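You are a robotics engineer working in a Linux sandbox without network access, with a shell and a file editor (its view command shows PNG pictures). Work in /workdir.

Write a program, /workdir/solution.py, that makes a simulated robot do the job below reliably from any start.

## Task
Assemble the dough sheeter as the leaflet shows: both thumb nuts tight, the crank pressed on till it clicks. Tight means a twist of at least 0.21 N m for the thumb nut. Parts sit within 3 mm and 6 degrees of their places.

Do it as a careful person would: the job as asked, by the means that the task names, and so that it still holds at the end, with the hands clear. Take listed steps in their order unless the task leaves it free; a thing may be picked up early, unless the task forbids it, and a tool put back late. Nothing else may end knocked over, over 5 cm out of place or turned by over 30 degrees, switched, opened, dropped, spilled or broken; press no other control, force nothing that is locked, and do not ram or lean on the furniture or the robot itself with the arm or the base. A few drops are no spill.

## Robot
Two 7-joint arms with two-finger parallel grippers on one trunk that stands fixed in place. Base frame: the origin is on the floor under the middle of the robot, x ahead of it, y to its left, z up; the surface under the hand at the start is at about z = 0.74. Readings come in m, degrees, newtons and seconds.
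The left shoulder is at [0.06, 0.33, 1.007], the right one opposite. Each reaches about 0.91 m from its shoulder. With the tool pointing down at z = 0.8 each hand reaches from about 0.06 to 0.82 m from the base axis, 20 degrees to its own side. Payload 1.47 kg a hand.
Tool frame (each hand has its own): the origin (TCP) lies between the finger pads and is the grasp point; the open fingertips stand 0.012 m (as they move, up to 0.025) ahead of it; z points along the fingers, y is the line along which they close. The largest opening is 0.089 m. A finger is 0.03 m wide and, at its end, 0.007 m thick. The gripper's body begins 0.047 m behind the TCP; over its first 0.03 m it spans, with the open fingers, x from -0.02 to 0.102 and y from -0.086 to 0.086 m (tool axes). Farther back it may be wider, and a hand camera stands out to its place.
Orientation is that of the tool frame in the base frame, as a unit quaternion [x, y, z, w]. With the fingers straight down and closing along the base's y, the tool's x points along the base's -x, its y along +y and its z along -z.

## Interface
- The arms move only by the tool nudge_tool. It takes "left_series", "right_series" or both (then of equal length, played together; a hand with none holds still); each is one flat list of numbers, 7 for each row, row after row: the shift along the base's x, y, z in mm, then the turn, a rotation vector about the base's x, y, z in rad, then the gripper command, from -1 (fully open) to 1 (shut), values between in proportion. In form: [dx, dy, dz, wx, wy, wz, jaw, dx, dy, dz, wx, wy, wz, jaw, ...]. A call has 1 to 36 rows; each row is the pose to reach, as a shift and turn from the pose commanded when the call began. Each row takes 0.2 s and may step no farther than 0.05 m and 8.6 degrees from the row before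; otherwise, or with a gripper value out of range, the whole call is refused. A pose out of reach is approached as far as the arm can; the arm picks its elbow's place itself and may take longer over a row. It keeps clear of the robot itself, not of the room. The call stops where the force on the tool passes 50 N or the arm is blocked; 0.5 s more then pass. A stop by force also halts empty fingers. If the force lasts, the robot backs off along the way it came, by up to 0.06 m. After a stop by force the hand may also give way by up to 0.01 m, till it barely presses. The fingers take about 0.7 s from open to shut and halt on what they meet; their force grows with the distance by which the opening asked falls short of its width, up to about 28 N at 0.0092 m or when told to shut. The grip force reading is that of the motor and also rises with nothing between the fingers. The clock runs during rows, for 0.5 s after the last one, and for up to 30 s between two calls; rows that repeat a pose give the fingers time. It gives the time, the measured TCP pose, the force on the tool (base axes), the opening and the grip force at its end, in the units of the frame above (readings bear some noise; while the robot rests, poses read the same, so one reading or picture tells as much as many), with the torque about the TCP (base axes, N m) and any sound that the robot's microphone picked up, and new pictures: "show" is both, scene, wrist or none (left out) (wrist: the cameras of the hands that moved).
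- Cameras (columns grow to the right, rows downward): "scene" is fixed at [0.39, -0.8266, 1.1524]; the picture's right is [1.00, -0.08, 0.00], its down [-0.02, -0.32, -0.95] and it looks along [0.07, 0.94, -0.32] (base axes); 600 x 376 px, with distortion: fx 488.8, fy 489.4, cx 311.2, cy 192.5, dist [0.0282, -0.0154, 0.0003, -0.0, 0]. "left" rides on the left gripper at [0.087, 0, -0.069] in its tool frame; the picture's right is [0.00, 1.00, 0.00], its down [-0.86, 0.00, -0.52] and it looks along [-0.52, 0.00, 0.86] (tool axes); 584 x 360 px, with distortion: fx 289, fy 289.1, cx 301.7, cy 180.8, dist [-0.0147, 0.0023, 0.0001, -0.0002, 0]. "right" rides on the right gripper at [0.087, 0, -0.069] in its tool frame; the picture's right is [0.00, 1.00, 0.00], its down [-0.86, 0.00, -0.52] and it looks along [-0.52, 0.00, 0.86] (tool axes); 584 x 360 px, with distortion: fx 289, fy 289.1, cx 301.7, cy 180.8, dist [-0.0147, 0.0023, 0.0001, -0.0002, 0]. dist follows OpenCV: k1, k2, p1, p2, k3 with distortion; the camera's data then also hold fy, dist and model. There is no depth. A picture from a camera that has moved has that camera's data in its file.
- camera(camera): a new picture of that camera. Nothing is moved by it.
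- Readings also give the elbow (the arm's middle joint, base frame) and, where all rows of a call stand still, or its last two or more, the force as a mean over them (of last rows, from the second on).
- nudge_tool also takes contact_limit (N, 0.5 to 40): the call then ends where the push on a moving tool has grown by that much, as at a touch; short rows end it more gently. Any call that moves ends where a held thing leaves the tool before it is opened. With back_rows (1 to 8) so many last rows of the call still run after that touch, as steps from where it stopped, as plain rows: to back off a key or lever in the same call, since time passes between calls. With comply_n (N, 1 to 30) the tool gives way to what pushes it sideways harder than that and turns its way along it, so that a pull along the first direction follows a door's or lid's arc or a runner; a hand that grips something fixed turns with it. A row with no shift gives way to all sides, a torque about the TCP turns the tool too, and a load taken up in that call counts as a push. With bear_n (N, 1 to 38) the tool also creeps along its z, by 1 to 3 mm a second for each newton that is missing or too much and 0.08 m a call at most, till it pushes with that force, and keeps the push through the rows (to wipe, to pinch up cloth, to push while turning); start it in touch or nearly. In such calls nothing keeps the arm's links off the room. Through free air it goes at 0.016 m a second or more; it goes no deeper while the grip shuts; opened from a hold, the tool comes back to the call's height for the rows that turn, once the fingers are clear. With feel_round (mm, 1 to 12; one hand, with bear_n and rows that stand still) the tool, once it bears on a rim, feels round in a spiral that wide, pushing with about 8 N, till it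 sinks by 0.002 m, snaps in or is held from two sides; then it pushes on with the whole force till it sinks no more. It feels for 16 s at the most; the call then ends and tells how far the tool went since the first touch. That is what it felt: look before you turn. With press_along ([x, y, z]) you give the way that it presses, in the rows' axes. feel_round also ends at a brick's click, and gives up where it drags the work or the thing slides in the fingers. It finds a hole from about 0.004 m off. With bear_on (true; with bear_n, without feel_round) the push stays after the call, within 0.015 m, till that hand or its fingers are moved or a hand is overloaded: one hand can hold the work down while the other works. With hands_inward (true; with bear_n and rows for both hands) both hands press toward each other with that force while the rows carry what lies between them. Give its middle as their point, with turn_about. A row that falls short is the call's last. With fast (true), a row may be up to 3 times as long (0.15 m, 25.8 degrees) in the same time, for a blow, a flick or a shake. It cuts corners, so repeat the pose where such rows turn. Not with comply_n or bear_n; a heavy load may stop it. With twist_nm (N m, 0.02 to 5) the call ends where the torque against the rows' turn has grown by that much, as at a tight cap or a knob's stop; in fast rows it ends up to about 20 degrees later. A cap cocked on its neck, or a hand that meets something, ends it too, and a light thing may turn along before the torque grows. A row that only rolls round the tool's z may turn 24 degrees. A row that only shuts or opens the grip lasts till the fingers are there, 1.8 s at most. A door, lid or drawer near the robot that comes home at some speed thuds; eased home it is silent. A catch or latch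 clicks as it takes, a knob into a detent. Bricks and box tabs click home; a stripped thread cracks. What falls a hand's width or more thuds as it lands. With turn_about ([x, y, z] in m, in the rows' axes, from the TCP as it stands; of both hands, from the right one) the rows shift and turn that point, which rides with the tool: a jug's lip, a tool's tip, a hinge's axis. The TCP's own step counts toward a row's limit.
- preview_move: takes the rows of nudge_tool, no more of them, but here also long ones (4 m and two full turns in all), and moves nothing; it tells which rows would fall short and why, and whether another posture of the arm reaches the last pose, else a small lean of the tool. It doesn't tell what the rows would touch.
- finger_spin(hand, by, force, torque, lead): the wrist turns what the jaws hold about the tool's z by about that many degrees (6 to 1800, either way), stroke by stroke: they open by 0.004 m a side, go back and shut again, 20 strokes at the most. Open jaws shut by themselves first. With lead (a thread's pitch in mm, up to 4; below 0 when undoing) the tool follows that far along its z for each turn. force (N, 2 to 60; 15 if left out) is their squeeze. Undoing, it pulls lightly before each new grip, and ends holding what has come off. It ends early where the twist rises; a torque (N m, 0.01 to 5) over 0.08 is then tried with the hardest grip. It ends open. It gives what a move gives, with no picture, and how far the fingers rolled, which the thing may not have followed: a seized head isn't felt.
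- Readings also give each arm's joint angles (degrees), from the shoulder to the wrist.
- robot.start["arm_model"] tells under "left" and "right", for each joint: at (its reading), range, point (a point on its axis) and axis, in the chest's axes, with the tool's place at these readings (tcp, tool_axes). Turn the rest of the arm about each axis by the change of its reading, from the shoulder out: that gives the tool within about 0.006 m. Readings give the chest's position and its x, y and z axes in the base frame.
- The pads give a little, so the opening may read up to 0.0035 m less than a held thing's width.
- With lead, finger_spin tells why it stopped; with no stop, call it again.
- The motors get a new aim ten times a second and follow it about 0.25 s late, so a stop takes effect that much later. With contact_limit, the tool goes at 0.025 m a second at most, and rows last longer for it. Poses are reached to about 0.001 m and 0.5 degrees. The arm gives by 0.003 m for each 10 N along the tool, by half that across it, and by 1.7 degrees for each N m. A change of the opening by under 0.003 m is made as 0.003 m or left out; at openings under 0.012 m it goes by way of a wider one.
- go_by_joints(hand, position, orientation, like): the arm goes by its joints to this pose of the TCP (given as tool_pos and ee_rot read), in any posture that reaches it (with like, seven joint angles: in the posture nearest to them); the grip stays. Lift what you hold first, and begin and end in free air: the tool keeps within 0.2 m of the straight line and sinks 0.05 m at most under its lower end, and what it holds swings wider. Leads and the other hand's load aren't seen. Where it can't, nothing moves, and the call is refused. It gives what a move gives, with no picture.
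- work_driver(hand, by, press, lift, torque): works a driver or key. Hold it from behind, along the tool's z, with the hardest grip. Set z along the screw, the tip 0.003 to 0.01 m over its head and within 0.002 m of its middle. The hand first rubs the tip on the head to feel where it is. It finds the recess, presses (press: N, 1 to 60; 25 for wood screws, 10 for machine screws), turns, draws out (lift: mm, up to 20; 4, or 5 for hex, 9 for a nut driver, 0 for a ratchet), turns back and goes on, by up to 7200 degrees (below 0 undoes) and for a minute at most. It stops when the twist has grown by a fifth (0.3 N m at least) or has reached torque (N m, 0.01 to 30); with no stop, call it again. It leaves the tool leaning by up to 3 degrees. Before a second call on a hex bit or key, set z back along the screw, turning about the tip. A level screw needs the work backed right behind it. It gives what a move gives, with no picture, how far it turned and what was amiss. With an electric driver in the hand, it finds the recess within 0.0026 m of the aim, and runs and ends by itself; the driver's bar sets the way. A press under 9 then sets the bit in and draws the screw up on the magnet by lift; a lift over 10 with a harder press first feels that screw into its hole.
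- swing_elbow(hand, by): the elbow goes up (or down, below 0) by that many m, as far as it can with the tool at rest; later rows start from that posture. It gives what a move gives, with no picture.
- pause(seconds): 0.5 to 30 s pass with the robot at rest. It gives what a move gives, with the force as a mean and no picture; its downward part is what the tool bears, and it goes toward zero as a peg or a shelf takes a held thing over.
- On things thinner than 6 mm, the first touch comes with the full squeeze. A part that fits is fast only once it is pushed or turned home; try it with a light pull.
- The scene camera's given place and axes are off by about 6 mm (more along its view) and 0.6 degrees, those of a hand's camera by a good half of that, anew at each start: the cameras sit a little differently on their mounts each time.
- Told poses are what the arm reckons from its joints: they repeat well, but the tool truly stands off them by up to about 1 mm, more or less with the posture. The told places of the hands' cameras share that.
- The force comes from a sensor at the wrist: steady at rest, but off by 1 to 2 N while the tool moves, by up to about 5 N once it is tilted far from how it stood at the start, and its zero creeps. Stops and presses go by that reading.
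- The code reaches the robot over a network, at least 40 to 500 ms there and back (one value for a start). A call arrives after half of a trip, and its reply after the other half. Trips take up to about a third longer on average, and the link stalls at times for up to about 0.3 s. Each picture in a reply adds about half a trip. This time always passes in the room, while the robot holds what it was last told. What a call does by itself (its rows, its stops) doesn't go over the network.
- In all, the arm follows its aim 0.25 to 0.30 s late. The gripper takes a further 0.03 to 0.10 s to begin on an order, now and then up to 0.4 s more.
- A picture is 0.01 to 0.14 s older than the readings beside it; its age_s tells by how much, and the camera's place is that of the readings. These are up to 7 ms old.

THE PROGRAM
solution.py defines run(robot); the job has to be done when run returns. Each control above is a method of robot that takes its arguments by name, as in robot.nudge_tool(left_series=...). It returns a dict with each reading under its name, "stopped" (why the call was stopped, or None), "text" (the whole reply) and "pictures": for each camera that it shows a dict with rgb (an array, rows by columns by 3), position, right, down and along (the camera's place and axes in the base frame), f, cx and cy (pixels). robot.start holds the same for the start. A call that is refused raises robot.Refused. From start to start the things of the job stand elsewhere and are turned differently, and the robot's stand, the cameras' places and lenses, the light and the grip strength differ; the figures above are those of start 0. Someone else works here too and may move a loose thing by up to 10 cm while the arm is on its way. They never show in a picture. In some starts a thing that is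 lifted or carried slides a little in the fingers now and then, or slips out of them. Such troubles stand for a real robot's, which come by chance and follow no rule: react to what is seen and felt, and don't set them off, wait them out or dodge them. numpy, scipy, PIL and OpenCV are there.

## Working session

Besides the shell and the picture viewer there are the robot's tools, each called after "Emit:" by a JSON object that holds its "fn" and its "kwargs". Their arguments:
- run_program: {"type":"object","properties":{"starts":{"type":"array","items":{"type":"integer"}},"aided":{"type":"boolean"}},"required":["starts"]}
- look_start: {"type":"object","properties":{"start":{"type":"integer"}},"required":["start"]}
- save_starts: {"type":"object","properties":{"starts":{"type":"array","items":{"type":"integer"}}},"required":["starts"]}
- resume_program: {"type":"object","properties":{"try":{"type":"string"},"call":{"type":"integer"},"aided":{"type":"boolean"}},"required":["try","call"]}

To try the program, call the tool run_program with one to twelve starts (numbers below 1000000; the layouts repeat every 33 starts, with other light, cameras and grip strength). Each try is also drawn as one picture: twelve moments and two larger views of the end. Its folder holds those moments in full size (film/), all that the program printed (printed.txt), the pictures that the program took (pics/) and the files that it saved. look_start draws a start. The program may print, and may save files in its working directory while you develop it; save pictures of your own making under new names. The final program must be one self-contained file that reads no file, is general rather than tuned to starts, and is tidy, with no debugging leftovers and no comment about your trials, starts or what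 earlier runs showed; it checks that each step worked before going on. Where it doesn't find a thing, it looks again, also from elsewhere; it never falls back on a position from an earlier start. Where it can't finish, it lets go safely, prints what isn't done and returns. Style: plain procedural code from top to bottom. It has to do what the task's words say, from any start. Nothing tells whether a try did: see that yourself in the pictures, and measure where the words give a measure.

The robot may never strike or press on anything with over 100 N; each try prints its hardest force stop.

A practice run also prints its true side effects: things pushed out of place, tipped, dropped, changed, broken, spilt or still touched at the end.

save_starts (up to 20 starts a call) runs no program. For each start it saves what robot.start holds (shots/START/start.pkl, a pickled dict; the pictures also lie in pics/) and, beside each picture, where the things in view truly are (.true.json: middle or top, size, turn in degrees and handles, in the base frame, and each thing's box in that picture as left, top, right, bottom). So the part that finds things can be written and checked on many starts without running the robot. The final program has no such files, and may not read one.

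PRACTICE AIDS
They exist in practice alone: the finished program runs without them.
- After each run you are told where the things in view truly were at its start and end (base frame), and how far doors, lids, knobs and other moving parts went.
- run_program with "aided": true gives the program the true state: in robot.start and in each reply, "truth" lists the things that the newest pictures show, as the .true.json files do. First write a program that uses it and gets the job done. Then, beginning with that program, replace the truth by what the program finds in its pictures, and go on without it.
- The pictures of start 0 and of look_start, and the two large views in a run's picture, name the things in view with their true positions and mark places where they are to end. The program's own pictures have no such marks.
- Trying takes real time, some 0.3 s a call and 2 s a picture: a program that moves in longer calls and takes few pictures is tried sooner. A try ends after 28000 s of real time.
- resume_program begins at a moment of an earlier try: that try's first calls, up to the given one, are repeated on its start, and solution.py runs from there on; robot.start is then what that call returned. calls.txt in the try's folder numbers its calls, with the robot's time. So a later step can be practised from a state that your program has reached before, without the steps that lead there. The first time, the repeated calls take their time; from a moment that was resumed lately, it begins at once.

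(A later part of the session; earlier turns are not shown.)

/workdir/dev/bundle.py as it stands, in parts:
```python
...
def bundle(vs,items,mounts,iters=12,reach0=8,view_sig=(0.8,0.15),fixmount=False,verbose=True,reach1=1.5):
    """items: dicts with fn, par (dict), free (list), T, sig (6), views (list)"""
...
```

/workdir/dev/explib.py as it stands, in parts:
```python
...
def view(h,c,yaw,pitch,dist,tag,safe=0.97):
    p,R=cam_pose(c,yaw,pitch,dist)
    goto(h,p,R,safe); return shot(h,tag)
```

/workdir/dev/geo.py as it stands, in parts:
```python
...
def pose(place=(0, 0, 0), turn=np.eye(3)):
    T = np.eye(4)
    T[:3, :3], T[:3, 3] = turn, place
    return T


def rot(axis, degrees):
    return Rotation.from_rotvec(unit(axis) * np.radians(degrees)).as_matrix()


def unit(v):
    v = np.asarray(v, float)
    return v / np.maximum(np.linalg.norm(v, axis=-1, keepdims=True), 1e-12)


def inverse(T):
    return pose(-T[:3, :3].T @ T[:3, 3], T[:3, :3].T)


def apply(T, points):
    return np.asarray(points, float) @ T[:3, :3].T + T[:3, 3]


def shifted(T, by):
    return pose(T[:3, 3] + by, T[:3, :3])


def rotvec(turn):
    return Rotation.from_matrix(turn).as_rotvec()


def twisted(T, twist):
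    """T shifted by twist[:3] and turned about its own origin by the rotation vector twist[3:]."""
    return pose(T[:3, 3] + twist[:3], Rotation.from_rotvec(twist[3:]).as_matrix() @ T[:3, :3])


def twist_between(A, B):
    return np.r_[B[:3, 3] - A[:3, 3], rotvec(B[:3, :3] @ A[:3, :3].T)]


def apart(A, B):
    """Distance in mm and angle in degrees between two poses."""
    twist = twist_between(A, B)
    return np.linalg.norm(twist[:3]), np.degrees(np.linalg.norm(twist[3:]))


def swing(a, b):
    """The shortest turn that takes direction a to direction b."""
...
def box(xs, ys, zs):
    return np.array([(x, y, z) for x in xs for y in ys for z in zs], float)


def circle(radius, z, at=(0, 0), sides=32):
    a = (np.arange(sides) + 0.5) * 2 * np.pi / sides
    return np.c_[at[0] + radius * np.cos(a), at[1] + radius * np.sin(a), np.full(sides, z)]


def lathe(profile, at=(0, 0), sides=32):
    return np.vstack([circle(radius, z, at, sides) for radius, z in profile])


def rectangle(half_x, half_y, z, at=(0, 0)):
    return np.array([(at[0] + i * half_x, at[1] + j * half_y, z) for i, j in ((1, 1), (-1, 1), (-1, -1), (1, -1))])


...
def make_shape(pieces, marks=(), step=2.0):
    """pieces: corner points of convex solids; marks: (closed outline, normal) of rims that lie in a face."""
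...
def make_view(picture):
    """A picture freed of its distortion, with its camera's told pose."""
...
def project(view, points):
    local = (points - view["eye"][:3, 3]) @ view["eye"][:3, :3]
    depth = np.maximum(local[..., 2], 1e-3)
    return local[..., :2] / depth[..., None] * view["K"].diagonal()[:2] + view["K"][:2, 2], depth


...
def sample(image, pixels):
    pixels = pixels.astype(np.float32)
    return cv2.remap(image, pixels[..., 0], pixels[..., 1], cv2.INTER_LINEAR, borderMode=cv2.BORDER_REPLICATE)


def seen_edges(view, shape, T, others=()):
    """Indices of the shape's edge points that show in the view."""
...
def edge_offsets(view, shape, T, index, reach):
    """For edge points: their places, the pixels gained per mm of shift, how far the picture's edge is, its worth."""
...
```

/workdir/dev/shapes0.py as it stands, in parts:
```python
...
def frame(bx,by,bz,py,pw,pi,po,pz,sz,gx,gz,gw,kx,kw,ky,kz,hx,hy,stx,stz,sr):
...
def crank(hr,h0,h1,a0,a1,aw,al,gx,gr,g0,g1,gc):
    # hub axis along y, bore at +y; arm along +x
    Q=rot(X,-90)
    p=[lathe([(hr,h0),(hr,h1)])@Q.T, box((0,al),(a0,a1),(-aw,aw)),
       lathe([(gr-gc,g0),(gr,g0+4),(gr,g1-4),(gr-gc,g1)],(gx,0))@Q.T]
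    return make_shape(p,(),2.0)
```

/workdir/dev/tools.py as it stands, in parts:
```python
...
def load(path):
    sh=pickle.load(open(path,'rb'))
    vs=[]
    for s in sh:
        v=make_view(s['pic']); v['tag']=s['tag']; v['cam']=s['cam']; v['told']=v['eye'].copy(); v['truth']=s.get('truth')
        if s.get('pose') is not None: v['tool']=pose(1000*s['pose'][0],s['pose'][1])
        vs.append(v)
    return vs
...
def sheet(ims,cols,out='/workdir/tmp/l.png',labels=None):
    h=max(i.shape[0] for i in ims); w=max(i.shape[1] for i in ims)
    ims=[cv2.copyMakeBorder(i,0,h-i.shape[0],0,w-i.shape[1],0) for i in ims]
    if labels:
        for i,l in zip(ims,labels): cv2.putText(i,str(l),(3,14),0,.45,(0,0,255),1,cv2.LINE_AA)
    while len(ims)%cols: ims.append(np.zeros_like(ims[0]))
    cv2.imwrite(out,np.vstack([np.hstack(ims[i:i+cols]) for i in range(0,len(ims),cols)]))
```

```bash
cd /workdir
cat > dev/g1.py <<'E'
from tools import *
sh=pickle.load(open('/workdir/runs/005_start0/shots.pkl','rb'))
vs=load('/workdir/runs/005_start0/shots.pkl')
m=np.r_[-1.11,1.42,6.09,np.radians([0.09,0.08,0.09])]
ims=[]
for i,(a,b) in ((8,(0,2)),(9,(1,2)),(11,(1,2))):
    v=vs[i]; v['eye']=v['told']@twisted(np.eye(4),m)
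    T=pose(1000*sh[i]['other'][0],sh[i]['other'][1])
    s=2.6; u,w=np.meshgrid(np.arange(-110,120,1/s),np.arange(-230,40,1/s))
    P=np.zeros(u.shape+(3,)); P[...,a]=u; P[...,b]=w
    im=sample(v['image'],project(v,apply(T,P))[0])[:,:,::-1]
    im=np.ascontiguousarray((255*np.clip(im/200,0,1)**0.6).astype(np.uint8))
    for k in range(-100,120,20):
        cv2.line(im,(int((k+110)*s),0),(int((k+110)*s),2000),(0,0,255) if k==0 else (255,200,0),1); cv2.putText(im,str(k),(int((k+110)*s),12),0,.4,(0,0,255))
    for k in range(-220,40,20):
        cv2.line(im,(0,int((k+230)*s)),(2000,int((k+230)*s)),(0,0,255) if k==0 else (255,200,0),1); cv2.putText(im,str(k),(0,int((k+230)*s)),0,.4,(0,0,255))
    ims.append(im); print(apply(inverse(T),v['eye'][:3,3]))
sheet(ims,3)
E
cd dev; python3 g1.py
```

```text
[  -0.53448733 -262.63488955  -95.044093  ]
[-263.35130892    1.27935922  -93.92705763]
[-263.45130842    1.27907663  -93.92691558]
```

View /workdir/tmp/l.png

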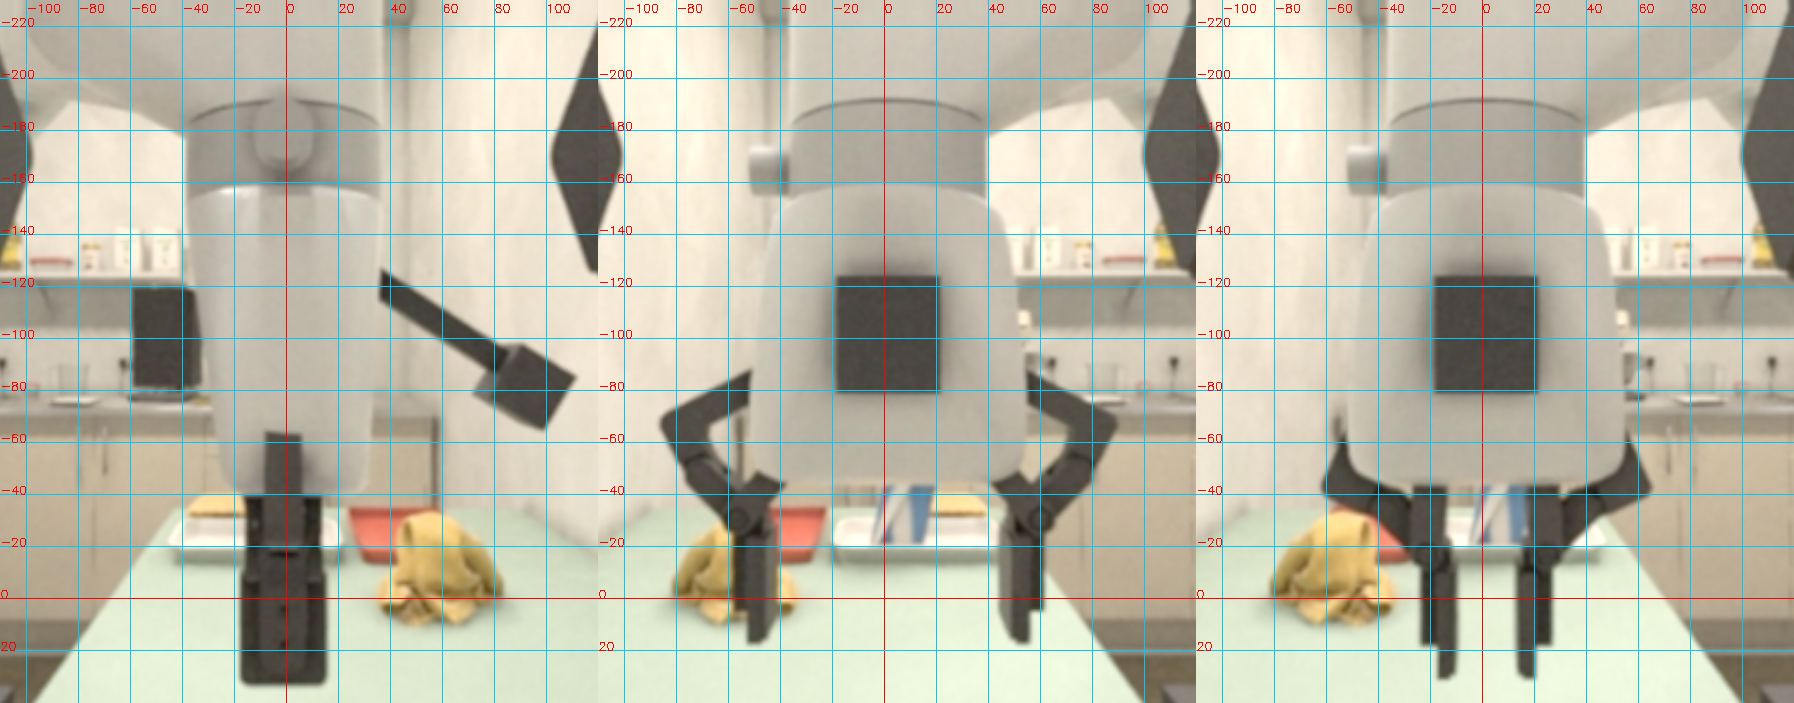

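```bash
cd /workdir; grep -h -o '{"name": "sheeter board[^}]*}' shots/17/pics/*.true.json | head -1
cat > dev/parts.py <<'E'
from geo import *

# ----------------------------------------------------------------------------------------------------------------
# The kit. Each part's axes are those of the frame once it is mounted: x across the rollers, y along them, z up.
# ----------------------------------------------------------------------------------------------------------------

POST_Y, POST_TOP, SILL, STUD_X, STUD_TOP = 85.0, 123.0, 38.5, 20.5, 147.0
SOCKET_X, SOCKET_TOP, BRIDGE_THICK, BOARD_THICK = 59.5, 69.0, 8.0, 12.0
LYING = rot(X, -90)


def frame_shape():
    pieces, marks = [box((-84.3, 84.3), (-107.5, 107.5), (3, 13.8))], []
    for side in (-1, 1):
        y, x = POST_Y * side, SOCKET_X * side
        pieces.append(box((-28.2, 28.2), (y - 6.5, y + 6.5), (13.8, SILL)))
        for end in (-1, 1):
            pieces.append(box((12.9 * end, 28.2 * end), (y - 6.5, y + 6.5), (SILL, POST_TOP)))
            pieces.append(np.array([(a * end, y + b, c) for b in (-3.6, 3.6)
                                    for a, c in ((28.2, 13.8), (57.7, 13.8), (28.2, 59))]))
        pieces.append(lathe([(2.8, POST_TOP), (2.8, STUD_TOP - 1.5), (2, STUD_TOP - 0.5)], (STUD_X * side, y), 20))
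        pieces.append(box((x - 14.8, x + 14.8), (-26.8, 26.8), (13.8, SOCKET_TOP)))
        marks.append((rectangle(8.8, 20.8, SOCKET_TOP, (x, 0)), Z))
    return make_shape(pieces, marks, 3.5)


def bearing_shape(height, groove_above, groove_below):
    top, pieces = height / 2, []
    angles = np.radians(np.linspace(-90, 90, 9))
    for pair in zip(angles[:-1], angles[1:]):
        pieces.append(np.array([(5.3 * np.sin(a), y, z) for a in pair for y in (-11.5, 11.5) for z in (
            top - 5.3 * groove_above * np.cos(a), 5.3 * groove_below * np.cos(a) - top)]))
    for end in (-1, 1):
        pieces.append(box((5.3 * end, 12 * end), (-11.5, 11.5), (-top, top)))
        pieces += [box((12 * end, 17 * end), (7.4 * side, 11.5 * side), (-top, top)) for side in (-1, 1)]
    return make_shape(pieces, (), 2.0)


def roller_shape(with_pin):
    profiles = [[(18, -58.8), (18, 58.8)], [(7, -70), (7, 70)], [(4.2, -106 if with_pin else -100), (4.2, 100)]]
    profiles += [[(3, -121.5), (3, -106)]] * with_pin
    return make_shape([lathe(p, sides=40 if p[0][0] > 10 else 20) @ LYING.T for p in profiles], (), 4.0)


def plate_shape():
    walls = [box((-34.8, 34.8), (55.8 * side, 59.7 * side), (4.3, 21.3)) for side in (-1, 1)]
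    return make_shape([box((-34.8, 34.8), (-59.7, 59.7), (0, 4.3)), box((-8, 8), (-20, 20), (-14, 0)), *walls], (), 3.5)


def bridge_shape():
    pieces = [box((-23, 23), (-70, 70), (0, BRIDGE_THICK)), lathe([(23, BRIDGE_THICK), (23, 20.8)], sides=40)]
    marks = [(circle(18.7, 20.8, sides=40), Z)]
    for side in (-1, 1):
        pieces.append(box((-29, 29), (70 * side, 100 * side), (0, BRIDGE_THICK)))
        marks.append((circle(3.7, BRIDGE_THICK, (STUD_X * side, POST_Y * side), 16), Z))
    return make_shape(pieces, marks, 3.5)


def nut_shape():
    pieces = [lathe([(13.7, -3.5), (13.7, 8)]), lathe([(8, -8.5), (8, -3.5)], sides=24)]
    return make_shape(pieces, [(circle(3.2, 8, sides=12), Z), (circle(3.2, -8.5, sides=12), -Z)], 2.5)


def duster_shape():
    return make_shape([lathe([(18, -28.5), (18, 14.7)]), lathe([(18.7, 14.7), (18.7, 23.7), (14.2, 28.2)])], (), 3.5)


def crank_shape():
    """The origin is the mouth of the bore; the arm hangs down."""
    grip = lathe([(8, -70), (11, -66), (11, -27), (8, -23)], (0, 56)) @ LYING.T
    pieces = [lathe([(10.2, -23), (10.2, 0)]) @ LYING.T, box((-7, 7), (-22.4, -14), (-60.5, 0)), grip]
    return make_shape(pieces, [(circle(4.5, 0, sides=12) @ LYING.T, Y)], 2.5)


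SHAPES = {
    "frame": frame_shape(), "bottom bearing": bearing_shape(18, 1, 0), "middle bearing": bearing_shape(40, 1, 1),
    "top bearing": bearing_shape(25, 0, 1), "white roller": roller_shape(False), "steel roller": roller_shape(True),
    "feed plate": plate_shape(), "top bridge": bridge_shape(), "thumb nut": nut_shape(),
    "flour duster": duster_shape(), "crank handle": crank_shape(),
}

# ----------------------------------------------------------------------------------------------------------------
# The hand, in tool axes
# ----------------------------------------------------------------------------------------------------------------

OPEN, PAD_HALF, PAD_LENGTH = 89.0, 15.5, 38.0
CAMERA = pose((87, 0, -69), np.c_[Y, unit((-0.8554, 0, -0.518)), unit((-0.518, 0, 0.8554))])
DOWN = np.diag([-1.0, 1.0, -1.0])


def fingertip(opening):
    """How far the fingertips stand ahead of the TCP."""
    return 55 * np.sqrt(1 - (0.6448 - (OPEN - opening) / 110) ** 2) - 30


def finger_pieces(opening):
    y, tip, pieces = opening / 2, fingertip(opening), []
    for side in (-1, 1):
        pieces.append(box((-PAD_HALF, PAD_HALF), (y * side, (y + 7) * side), (tip - PAD_LENGTH, tip)))
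        pieces.append(box((-9, 9), ((y + 6) * side, (y + 13) * side), (tip - 40, tip - 10)))
        pieces.append(np.array([(x, b * side, c) for x in (-14, 14) for b, c in (
            (y + 2, tip - 38), (y + 17, tip - 38), (y + 17, tip - 50), (28, -72), (13, -72))]))
        pieces.append(np.array([(x, b * side, c) for x in (-8, 8) for b, c in (
            (y + 15, tip - 39), (y + 42, tip - 64), (y + 42, tip - 80), (40, -88), (y + 10, tip - 50))]))
    return pieces


BODY_PIECES = [
    np.vstack([rectangle(22, 45, -47), rectangle(33, 50, -90), rectangle(38, 48, -155)]),
    box((-58, -30), (-17, 17), (-120, -82)),
    np.array([(x, y, z) for y in (-13, 13) for x, z in ((98, -65), (112, -85), (90, -99), (72, -78))]),
    np.array([(x, y, z) for y in (-6, 6) for x, z in ((80, -84), (86, -95), (35, -114), (35, -128))]),
    lathe([(42, -155), (52, -170), (55, -295)], sides=10),
]
E
cat > dev/arm.py <<'E'
from parts import *

# ----------------------------------------------------------------------------------------------------------------
# The arms: readings, kinematics and moves
# ----------------------------------------------------------------------------------------------------------------

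HANDS = ("left", "right")
arms = {}
world = {}


def note(reply):
    for hand, arm in arms.items():
        arm["tool"] = pose(1000 * np.array(reply[hand + "_tool_pos"]),
                           Rotation.from_quat(reply[hand + "_ee_rot"]).as_matrix())
        arm["opening"] = 1000 * reply[hand + "_grip_width"]
        arm["force"] = np.array(reply[hand + "_force"])
        arm["torque"] = np.array(reply[hand + "_ft_torque"])
        arm["joints"] = np.array(reply[hand + "_joint angles"])
    return reply


def set_up_arms(robot):
    world["robot"] = robot
    chest = pose(1000 * np.array(robot.start["chest position"]), np.array(robot.start["chest axes"]).T)
    for hand in HANDS:
        model = robot.start["arm_model"][hand]
        tool_axes = Rotation.from_matrix(np.array(model["tool_axes"]).T).as_matrix()
        arms[hand] = {"at": np.array(model["at"]), "range": np.array(model["range"]),
                      "points": apply(chest, 1000 * np.array(model["point"])),
                      "axes": unit(model["axis"]) @ chest[:3, :3].T,
                      "tool at": chest @ pose(1000 * np.array(model["tcp"]), tool_axes),
                      "mount": np.eye(4), "held": None}
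    note(robot.start)
    for arm in arms.values():
        arm["aim"], arm["asked"] = arm["tool"], arm["opening"]


def forward(arm, joints):
    """Tool turns and places, and the joints' axes and points, for rows of joint angles."""
    turn, place = np.tile(np.eye(3), (len(joints), 1, 1)), np.zeros((len(joints), 3))
    axes, points = [], []
    for angle, axis, point in zip(np.radians(joints - arm["at"]).T, arm["axes"], arm["points"]):
        axes.append(turn @ axis)
        points.append(turn @ point + place)
        cross = np.cross(np.eye(3), axis)
        turn = turn @ (np.eye(3) + np.sin(angle)[:, None, None] * cross
                       + (1 - np.cos(angle))[:, None, None] * (cross @ cross))
        place = points[-1] - turn @ point
    return (turn @ arm["tool at"][:3, :3], turn @ arm["tool at"][:3, 3] + place,
            np.stack(axes, axis=1), np.stack(points, axis=1))


def postures(hand, tools):
    """Elbow-up joint angles for tool poses, and their ease: about the degrees left to the nearest limit."""
    arm, tools = arms[hand], np.asarray(tools).reshape(-1, 4, 4)
    wrist = tools[:, :3, 3] - 245 * tools[:, :3, 2] - arm["points"][0]
    joints = np.tile([0.0, 0, 0, 100, 0, 75, 0], (len(tools), 1))
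    joints[:, 0] = np.degrees(np.arctan2(wrist[:, 1], wrist[:, 0])) * arm["axes"][0, 2]
    turn, _, axes, _ = forward(arm, joints)
    joints[:, 6] = np.degrees(np.arctan2((np.cross(turn[:, :, 1], tools[:, :3, 1]) * axes[:, 6]).sum(axis=1),
                                         (turn[:, :, 1] * tools[:, :3, 1]).sum(axis=1)))
    for _ in range(22):
        turn, place, axes, points = forward(arm, joints)
        miss = np.c_[(tools[:, :3, 3] - place) / 300, rotvec(tools[:, :3, :3] @ turn.transpose(0, 2, 1))]
        jacobian = np.concatenate([np.cross(axes, place[:, None] - points) / 300, axes], axis=2)
        jacobian[:, 2] = 0
        step = jacobian @ np.linalg.solve(jacobian.transpose(0, 2, 1) @ jacobian + 0.002 * np.eye(6), miss[..., None])
        joints += np.degrees(step[..., 0] / np.maximum(1, abs(step).max(axis=1) / 0.4))
    joints[:, 6] = (joints[:, 6] + 180) % 360 - 180
    low, high = arm["range"].T.copy()
    low[3], high[3], low[4], high[4], low[5], high[5] = 28, 168, -100, 100, 2, 165
    ease = np.minimum(joints - low, high - joints).min(axis=1)
    return joints, np.where(np.linalg.norm(miss, axis=1) < 0.005, ease, -90)


def line(start, end, step=35.0, turn_step=8.0):
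    """Poses in even steps from start (left out) to end."""
    distance, angle = apart(start, end)
    count = int(max(1, np.ceil(distance / step), np.ceil(angle / turn_step)))
    return [twisted(start, twist_between(start, end) * k / count) for k in range(1, count + 1)]


def rows_for(hand, path):
    arm = arms[hand]
    jaw = float(np.clip(1 - 2 * arm["asked"] / OPEN, -1, 1))
    return [float(value) for T in path for value in (*twist_between(arm["aim"], T), jaw)]


def play(hand, path, **options):
    """Sends the hand along a list of poses; returns the last reply, which tells of any stop."""
    arm, first = arms[hand], 0
    while first < len(path):
        part = path[first:first + 36]
        swept = np.cumsum([apart(a, b)[1] for a, b in zip([arm["aim"]] + part, part)])
        part = part[:np.count_nonzero(swept < 170)]
        reply = note(world["robot"].nudge_tool(**{hand + "_series": rows_for(hand, part)}, **options))
        arm["aim"], first = part[-1], first + len(part)
        if reply["stopped"] or apart(arm["aim"], arm["tool"])[0] > 12:
            arm["aim"] = arm["tool"]
            break
    return reply


def move(hand, to, step=35.0, rest=0, **options):
    return play(hand, line(arms[hand]["aim"], to, step) + [to] * rest, **options)


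def set_jaws(hand, opening):
    arms[hand]["asked"] = opening
    return play(hand, [arms[hand]["aim"]] * 2)


def bearing_of(hand, T):
    """Where the camera stands about the TCP, in degrees from straight away from the shoulder."""
    outward = T[:3, 3] - 245 * T[:3, 2] - arms[hand]["points"][0]
    side = swing(T[:3, 2], -Z) @ T[:3, 0]
    return np.degrees(np.angle(complex(*side[:2]) / complex(*outward[:2])))


def route(hand, start, end, step=35.0):
    """Poses from start to end along which the wrist rolls the way round that its last joint allows."""
    leans = [rotvec(swing(-Z, T[:3, 2])) for T in (start, end)]
    levels = [swing(T[:3, 2], -Z) @ T[:3, :3] for T in (start, end)]
    short = np.degrees(rotvec(levels[1] @ levels[0].T)[2])
    last = arms[hand]["joints"][6] * arms[hand]["axes"][6] @ arms[hand]["tool at"][:3, 2]
    now = bearing_of(hand, start)
    now += 360 * np.round((-last - now) / 360)
    wanted = -postures(hand, end)[0][0, 6] * arms[hand]["axes"][6] @ arms[hand]["tool at"][:3, 2]
    roll = short + 360 * np.round((wanted - now - short) / 360)
    distance = np.linalg.norm(end[:3, 3] - start[:3, 3])
    count = int(max(1, np.ceil(distance / step), np.ceil((abs(roll) + np.degrees(np.linalg.norm(leans[1] - leans[0]))) / 8)))
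    return [pose(start[:3, 3] + s * (end[:3, 3] - start[:3, 3]),
                 Rotation.from_rotvec(leans[0] + s * (leans[1] - leans[0])).as_matrix() @ rot(Z, s * roll) @ levels[0])
            for s in np.arange(1, count + 1) / count]


def travel(hand, to, height, step=35.0, rest=0):
    """Up to a height, across, and down to the pose."""
    start = arms[hand]["aim"]
    over = [shifted(T, Z * max(0, height - T[2, 3])) for T in (start, to)]
    path = line(start, over[0], step) + route(hand, over[0], over[1], step) + line(over[1], to, step)
    return play(hand, path + [to] * rest)


def look(hand):
    arm = arms[hand]
    view = make_view(world["robot"].camera(camera=hand)["pictures"][hand])
    view.update(hand=hand, told=view["eye"], eye=view["eye"] @ arm["mount"], tool=arm["tool"], opening=arm["opening"])
    return view
E
cat > dev/t3.py <<'E'
from arm import *
import pickle,time
class R: pass
r=R(); r.start=pickle.load(open('/workdir/shots/0/start.pkl','rb'))
set_up_arms(r)
for h in HANDS:
    T=[pose((450,0,900),rot(Z,a)@rot(Y,b)@DOWN) for a,b in ((0,0),(90,0),(180,0),(-90,0),(0,45),(0,-45),(90,45),(180,70))]
    q,e=postures(h,T); print(np.c_[q,e,[bearing_of(h,t) for t in T]].round(0))
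    t=time.time(); postures(h,T*100); print(time.time()-t)
    for t in T[:4]: print(len(route(h,arms[h]['aim'],t)),end=' ')
E
cd dev; python3 t3.py
```

```text
{"name": "sheeter board", "centre": [0.4, 0.08, 0.76], "size": [0.84, 0.31, 0.04], "yaw": -90.0, "tilt": 0, "foot_top_z": [0.74, 0.78], "box": [-2, -7, 357, 151]}
[[  40.   12.    0.  114.   -0.   54. -140.   35. -140.]
 [  40.   12.    0.  114.   -0.   54.  -50.   52.  -50.]
 [  40.   12.    0.  114.   -0.   54.   40.   52.   40.]
 [  40.   12.    0.  114.   -0.   54.  130.   45.  130.]
 [  30.   46.    0.   65.   22.  109. -151.   24. -150.]
 [  48.    2.    0.  136.  -77.   32.  -67.   23. -123.]
 [  29.    5.    0.  132.   69.   41. -115.   31.  -68.]
 [  58.    7.    0.  140. -106.   56.  147.   -6.   64.]]
0.07398605346679688
45 34 23 13 [[  40.   12.    0.  114.   -0.   54. -140.   35.  140.]
 [  40.   12.    0.  114.   -0.   54.  130.   45. -130.]
 [  40.   12.    0.  114.   -0.   54.   40.   52.  -40.]
 [  40.   12.    0.  114.   -0.   54.  -50.   52.   50.]
 [  30.   46.    0.   65.   22.  109. -151.   24.  150.]
 [  48.    2.    0.  136.  -77.   32.  -67.   23.  123.]
 [  53.   41.    0.   73.  -26.  102.  146.   29. -142.]
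 [  58.    7.    0.  140. -106.   56.  147.   -6.  -64.]]
0.06948113441467285
6 34 23 12 
```

```bash
cd /workdir/dev; python3 - <<'E'
s=open('arm.py').read()
a=s.index('def bearing_of'); b=s.index('def travel')
s=s[:a]+'''def heading(hand, T, last_joint):
    """The direction in which the camera stands off the TCP, in degrees, counting whole turns as the wrist does."""
    arm = arms[hand]
    outward = T[:3, 3] - 245 * T[:3, 2] - arm["points"][0]
    side = swing(T[:3, 2], -Z) @ T[:3, 0]
    rough = np.degrees(np.arctan2(outward[1], outward[0])) - last_joint * arm["axes"][6] @ arm["tool at"][:3, 2]
    return rough + (np.degrees(np.arctan2(side[1], side[0])) - rough + 180) % 360 - 180


def route(hand, start, end, step=35.0):
    """Poses from start to end along which the wrist rolls the way round that its last joint allows."""
    lean, end_lean = (rotvec(swing(-Z, T[:3, 2])) for T in (start, end))
    level = swing(start[:3, 2], -Z) @ start[:3, :3]
    roll = heading(hand, end, postures(hand, end)[0][0, 6]) - heading(hand, start, arms[hand]["joints"][6])
    shift, turn = end[:3, 3] - start[:3, 3], abs(roll) + np.degrees(np.linalg.norm(end_lean - lean))
    count = int(max(1, np.ceil(np.linalg.norm(shift) / step), np.ceil(turn / 8)))
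    return [pose(start[:3, 3] + share * shift,
                 Rotation.from_rotvec(lean + share * (end_lean - lean)).as_matrix() @ rot(Z, share * roll) @ level)
            for share in np.arange(1, count + 1) / count]


'''+s[b:]
s=s.replace('''    return view
''','''    view["covered"] = finger_mask(view)
    return view


def finger_mask(view):
    mask = np.zeros(view["image"].shape[:2], np.uint8)
    for piece in finger_pieces(view["opening"]):
        pixels = np.clip(project(view, apply(view["tool"], piece))[0], -3000, 3000)
        cv2.fillConvexPoly(mask, cv2.convexHull(pixels.round().astype(np.int32)), 1)
    return cv2.dilate(mask, np.ones((7, 7))) > 0
''')
open('arm.py','w').write(s)
E
cat > fit.py <<'E'
from arm import *

# ----------------------------------------------------------------------------------------------------------------
# Fitting poses to pictures
# ----------------------------------------------------------------------------------------------------------------


def spread(mm, degrees):
    """The weight of a belief in a pose that is good to so many mm and degrees (one figure or one for each axis)."""
    return np.diag(1 / np.r_[np.ones(3) * mm, np.ones(3) * np.radians(degrees)] ** 2)


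def edge_terms(view, shape, T, index, reach):
    points, gain, offset, strength = edge_offsets(view, shape, T, index, reach)
    return points, gain, offset, strength / (1 + (2.5 * offset / reach) ** 2) ** 2


def fit(shape, T, views, reaches, belief, others=()):
    """Moves a shape from pose T till its edges lie on those of the views. Returns the pose and the share that do."""
    start, share = T, 0.0
    for k, reach in enumerate(reaches):
        if k % 2 == 0:
            seen = [(view, index) for view in views if len(index := seen_edges(view, shape, T, others)) > 4]
        if not seen:
            return T, 0.0
        H, b, found = belief.copy(), -belief @ twist_between(start, T), []
        for view, index in seen:
            points, gain, offset, weight = edge_terms(view, shape, T, index, reach)
            J = np.c_[gain, np.cross(points - T[:3, 3], gain)]
            H, b = H + J.T @ (J * weight[:, None]) / reach, b + J.T @ (weight * offset) / reach
            found.append(weight)
        T, share = twisted(T, np.linalg.solve(H, b)), np.concatenate(found).mean()
    return T, share


def calibrate(hand, views, frame):
    """Finds how the hand's camera really sits on its mount, along with the frame's pose, from views of the frame."""
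    shape, count = SHAPES["frame"], len(views)
    mount, slips, start = np.zeros(6), np.zeros((count, 6)), frame
    beliefs = [spread((3, 3, 6), 0.5), spread((9, 9, 3), (0.1, 0.1, 5))] + [spread(0.5, 0.08)] * count
    for reach in (14, 12, 10, 8, 6, 5, 4, 3, 2, 2, 1.5, 1.5):
        H, b = np.zeros((12 + 6 * count,) * 2), np.zeros(12 + 6 * count)
        for k, (belief, value) in enumerate(zip(beliefs, [mount, twist_between(start, frame), *slips])):
            H[6 * k:6 * k + 6, 6 * k:6 * k + 6], b[6 * k:6 * k + 6] = belief, -belief @ value
        for k, view in enumerate(views):
            view["eye"] = twisted(view["told"] @ twisted(np.eye(4), mount), slips[k])
            points, gain, offset, weight = edge_terms(view, shape, frame, seen_edges(view, shape, frame), reach)
            lever, axes = np.cross(points - view["eye"][:3, 3], gain), view["told"][:3, :3]
            J = np.c_[-gain @ axes, -lever @ axes, gain, np.cross(points - frame[:3, 3], gain), -gain, -lever]
            columns = np.r_[:12, 12 + 6 * k:18 + 6 * k]
            H[np.ix_(columns, columns)] += J.T @ (J * weight[:, None]) / reach ** 2
            b[columns] += J.T @ (weight * offset) / reach ** 2
        step = np.linalg.solve(H, b)
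        mount, frame, slips = mount + step[:6], twisted(frame, step[6:12]), slips + step[12:].reshape(count, 6)
    arms[hand]["mount"] = twisted(np.eye(4), mount)
    for view in views:
        view["eye"] = view["told"] @ arms[hand]["mount"]
    return frame


def looking_at(target, turn, pitch, distance):
    """The tool pose whose camera looks at a point: turned about z from straight ahead, pitched up from straight down."""
    axes = rot(Z, turn) @ rot(Y, 31.2 - pitch) @ DOWN
    return pose(target - axes @ (CAMERA[:3, 3] + distance * CAMERA[:3, 2]), axes)
E
cat > build.py <<'E'
import sys,re
out=[]
for f in sys.argv[1:]:
    s=open(f'/workdir/dev/{f}.py').read()
    s=re.sub(r'^from (geo|parts|arm|fit|see|plan|job|dbg) import \*\n','',s,flags=re.M)
    out.append(s.strip('\n'))
open('/workdir/solution.py','w').write('\n\n\n'.join(out)+'\n')
E
cat > x1.py <<'E'
import pickle, time
LOG=[]; VIEWS=[]
def log(*a):
    with open('log.txt','a') as f: print(*[np.round(x,2) if isinstance(x,(np.ndarray,float)) else x for x in a],file=f)
def state(tag,h,r=None):
    a=arms[h]; log(tag,h,'pos',a['tool'][:3,3],'off',twist_between(a['aim'],a['tool'])[:3],'F',a['force'],'Tq',a['torque'],'w',a['opening'],r and r['stopped'], r and [l for l in r['text'].split('\n')[1:] if not l.startswith(('left','right','chest'))])
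def snap(h,tag,bodies=()):
    v=look(h); v['tag']=tag; v['bodies']=list(bodies); VIEWS.append(v); return v
def dump():
    for v in VIEWS: v['image']=np.clip(v['image'],0,255).astype(np.float16)
    pickle.dump(VIEWS,open('views.pkl','wb'))
def truth(name): return [t for t in world['robot'].start['truth'] if t['name']==name]
def tw(A,B): t=twist_between(A,B); return np.r_[t[:3],np.degrees(t[3:])]
def park(h): travel(h,pose((300,380 if h=='left' else -380,1030),rot(Z,180)@DOWN),1000)
def grip_pose(at,turn,tilt,w):
    # at: where the middle of the fingertips' edge lies in the part
    R=rot(Z,turn)@rot(Y,tilt)@DOWN
    return pose(np.array(at,float)-R[:,2]*fingertip(w),R)
def pick(h,name,T,G,w,extra=14,fitit=True,flip=False):
    if flip:
        c=[T@G,T@G@pose(turn=rot(Z,180))]; e=postures(h,c)[1]
        if e[1]>e[0]: G=G@pose(turn=rot(Z,180))
    tool=T@G
    arms[h]['asked']=min(OPEN,w+extra+30)
    travel(h,tool@pose((0,0,-50)),970,rest=1)
    v=snap(h,'pre '+name)
    T2,q=fit(SHAPES[name],T,[v],(6,4,3,2,1.5,1.5),spread(1.5,(.5,.5,3)))
    v['bodies']=[(name,T2)]; log('pre',name,tw(T,T2),q)
    if fitit: T=T2
    tool=T@G
    arms[h]['asked']=min(OPEN,w+extra)
    move(h,tool@pose((0,0,-25))); r=move(h,tool,contact_limit=6); state('down',h,r)
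    arms[h]['held']=inverse(arms[h]['tool'])@T
    r=set_jaws(h,0); state('shut',h,r)
    r=move(h,shifted(arms[h]['aim'],(0,0,40)),step=10,rest=2); state('lift',h,r)
def inhand(h,name,v):
    T=arms[h]['tool']@arms[h]['held']
    T2,q=fit(SHAPES[name],T,[v],(5,4,3,2,1.5,1.5),spread(1.5,3))
    v['bodies'].append((name,T2)); log('inhand',name,tw(arms[h]['held'],inverse(arms[h]['tool'])@T2),q)
    return inverse(arms[h]['tool'])@T2
def hover(h,name,goal,above,way=Z,use=True,height=985):
    a=arms[h]
    r=travel(h,shifted(a['frame']@goal,way*above)@inverse(a['held']),height,rest=2); state('hover',h,r)
    v=snap(h,'hover '+name)
    held=inhand(h,name,v)
    if use: a['held']=held
    F,q=fit(SHAPES['frame'],a['frame'],[v],(4,3,2,1.5),spread(1,.2),[(SHAPES[name],a['tool']@a['held'])]+[(SHAPES[n],a['frame']@g) for n,g in DONE])
    v['bodies'].append(('frame',F)); log('frame',tw(a['frame'],F),q)
    return F@goal@inverse(a['held'])
def put(h,name,goal,above,w,short=0,use=True,limit=4):
    to=hover(h,name,goal,above,use=use)
    move(h,shifted(to,Z*(above-2)))
    r=move(h,shifted(to,Z*(short if short else -3)),step=5,contact_limit=limit); state('in',h,r); log('  left',tw(to,arms[h]['tool']))
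    r=set_jaws(h,w+7); state('open',h,r)
    r=move(h,shifted(arms[h]['aim'],(0,0,above+10)),step=15,rest=1); state('out',h,r)
    DONE.append((name,goal))
    snap(h,'after '+name,[(n,arms[h]['frame']@g) for n,g in DONE])
DONE=[]
def calib(h,F):
    vs=[]; c=F[:3,3]+(0,0,50)
    turns=(-20,-100,-200) if h=='right' else (20,100,200)
    for turn,pitch,d in zip(turns,(10,40,45),(270,260,260)):
        arms[h]['asked']=OPEN
        r=travel(h,looking_at(c,turn,pitch,d),970,rest=1); vs.append(snap(h,'cal'))
    arms[h]['frame']=calibrate(h,vs,F); log(h,'mount',tw(np.eye(4),arms[h]['mount']),'frame',tw(F,arms[h]['frame']))
    for v in vs: v['bodies']=[('frame',arms[h]['frame'])]
def tpose(t,dz=0,dyaw=90): return pose(1000*np.array(t['centre'])+(0,0,dz),rot(Z,t['yaw']+dyaw))
def run(robot):
    set_up_arms(robot)
    try: job(robot)
    finally: dump()
E
cat > x2.py <<'E'
def job(robot):
    F=pose((475,30,752))
    park('left'); calib('right',F); park('right'); calib('left',F)
    h='left'
    for name,H,z,gr in (('bottom bearing',18,SILL+9,11),('middle bearing',40,SILL+38,15),('top bearing',25,SILL+70.5,14)):
        for t,s in zip(truth(name),(-1,1)):
            T=tpose(t); G=grip_pose((0,0,H/2-gr),0,0,23)
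            pick(h,name,T,G,23,flip=True)
            goal=pose((0,s*POST_Y,z))
            if (goal@inverse(arms[h]['held']))[0,0]<0: goal=goal@pose(turn=rot(Z,180))
            tcp=z+H/2-gr+25
            put(h,name,goal,POST_TOP+10-(z-H/2),23,short=max(0,103-tcp))
        if name!='top bearing':
            name='white roller' if H==18 else 'steel roller'
            T=pose(1000*np.array(truth(name)[0]['centre'])+(0,0 if H==18 else 11,0))
            pick(h,name,T,grip_pose((0,-20,-8),-90,0,36),36)
            z=SILL+(17 if H==18 else 57)
            put(h,name,pose((0,0,z)),POST_TOP+15-z,36)
    park('left')
E
python3 build.py geo parts arm fit x1 x2
```

```text
(no output)
```

Emit:
{"fn": "run_program", "kwargs": {"starts": [15], "aided": true}}

```text
start 15: the program ran to its end; ended at 227 s after 120 calls; force stops 0; side effects: none; picture: runs/007_start15/film.png
truly, at the start (base frame, m): bottom bearing middle [0.319, 0.425, 0.761], turned 42.0 degrees; bottom bearing middle [0.408, 0.182, 0.761], turned -13.0 degrees; middle bearing middle [0.315, 0.245, 0.772], turned 58.0 degrees; middle bearing middle [0.302, 0.36, 0.772], turned -144.0 degrees; top bearing middle [0.497, 0.444, 0.765], turned 80.0 degrees; top bearing middle [0.424, 0.374, 0.765], turned -46.0 degrees; white roller middle [0.494, 0.31, 0.779], turned 0.0 degrees; steel roller middle [0.564, 0.299, 0.779], turned 0.0 degrees; feed plate middle [0.475, -0.31, 0.772], turned -90.0 degrees; feed plate middle [0.346, -0.255, 0.77], turned 14.0 degrees; top bridge middle [0.568, -0.27, 0.77], turned -90.0 degrees; flour duster middle [0.525, -0.117, 0.78], turned 111.0 degrees; thumb nut middle [0.585, -0.113, 0.76], turned 67.0 degrees; thumb nut middle [0.622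, -0.02, 0.754], turned -90.0 degrees; crank handle middle [0.353, -0.155, 0.763], turned 0.0 degrees; sheeter frame middle [0.475, 0.03, 0.825], turned -90.0 degrees
truly, at the end (base frame, m): bottom bearing middle [0.475, -0.055, 0.801], turned 90.0 degrees; bottom bearing middle [0.448, 0.182, 0.761], turned 45.0 degrees; middle bearing middle [0.475, -0.055, 0.83], turned -90.0 degrees; middle bearing middle [0.475, 0.115, 0.812], turned -90.0 degrees; top bearing middle [0.475, -0.055, 0.864], turned 90.0 degrees; top bearing middle [0.475, 0.115, 0.846], turned 90.0 degrees; white roller middle [0.495, 0.309, 0.779], turned 0.0 degrees; steel roller middle [0.475, 0.019, 0.843], turned -27.0 degrees; feed plate middle [0.475, -0.31, 0.772], turned -90.0 degrees; feed plate middle [0.346, -0.255, 0.77], turned 14.0 degrees; top bridge middle [0.568, -0.27, 0.77], turned -90.0 degrees; flour duster middle [0.525, -0.117, 0.78], turned 111.0 degrees; thumb nut middle [0.585, -0.113, 0.76], turned 67.0 degrees; crank handle middle [0.352, -0.155, 0.763], turned 0.0 degrees
```

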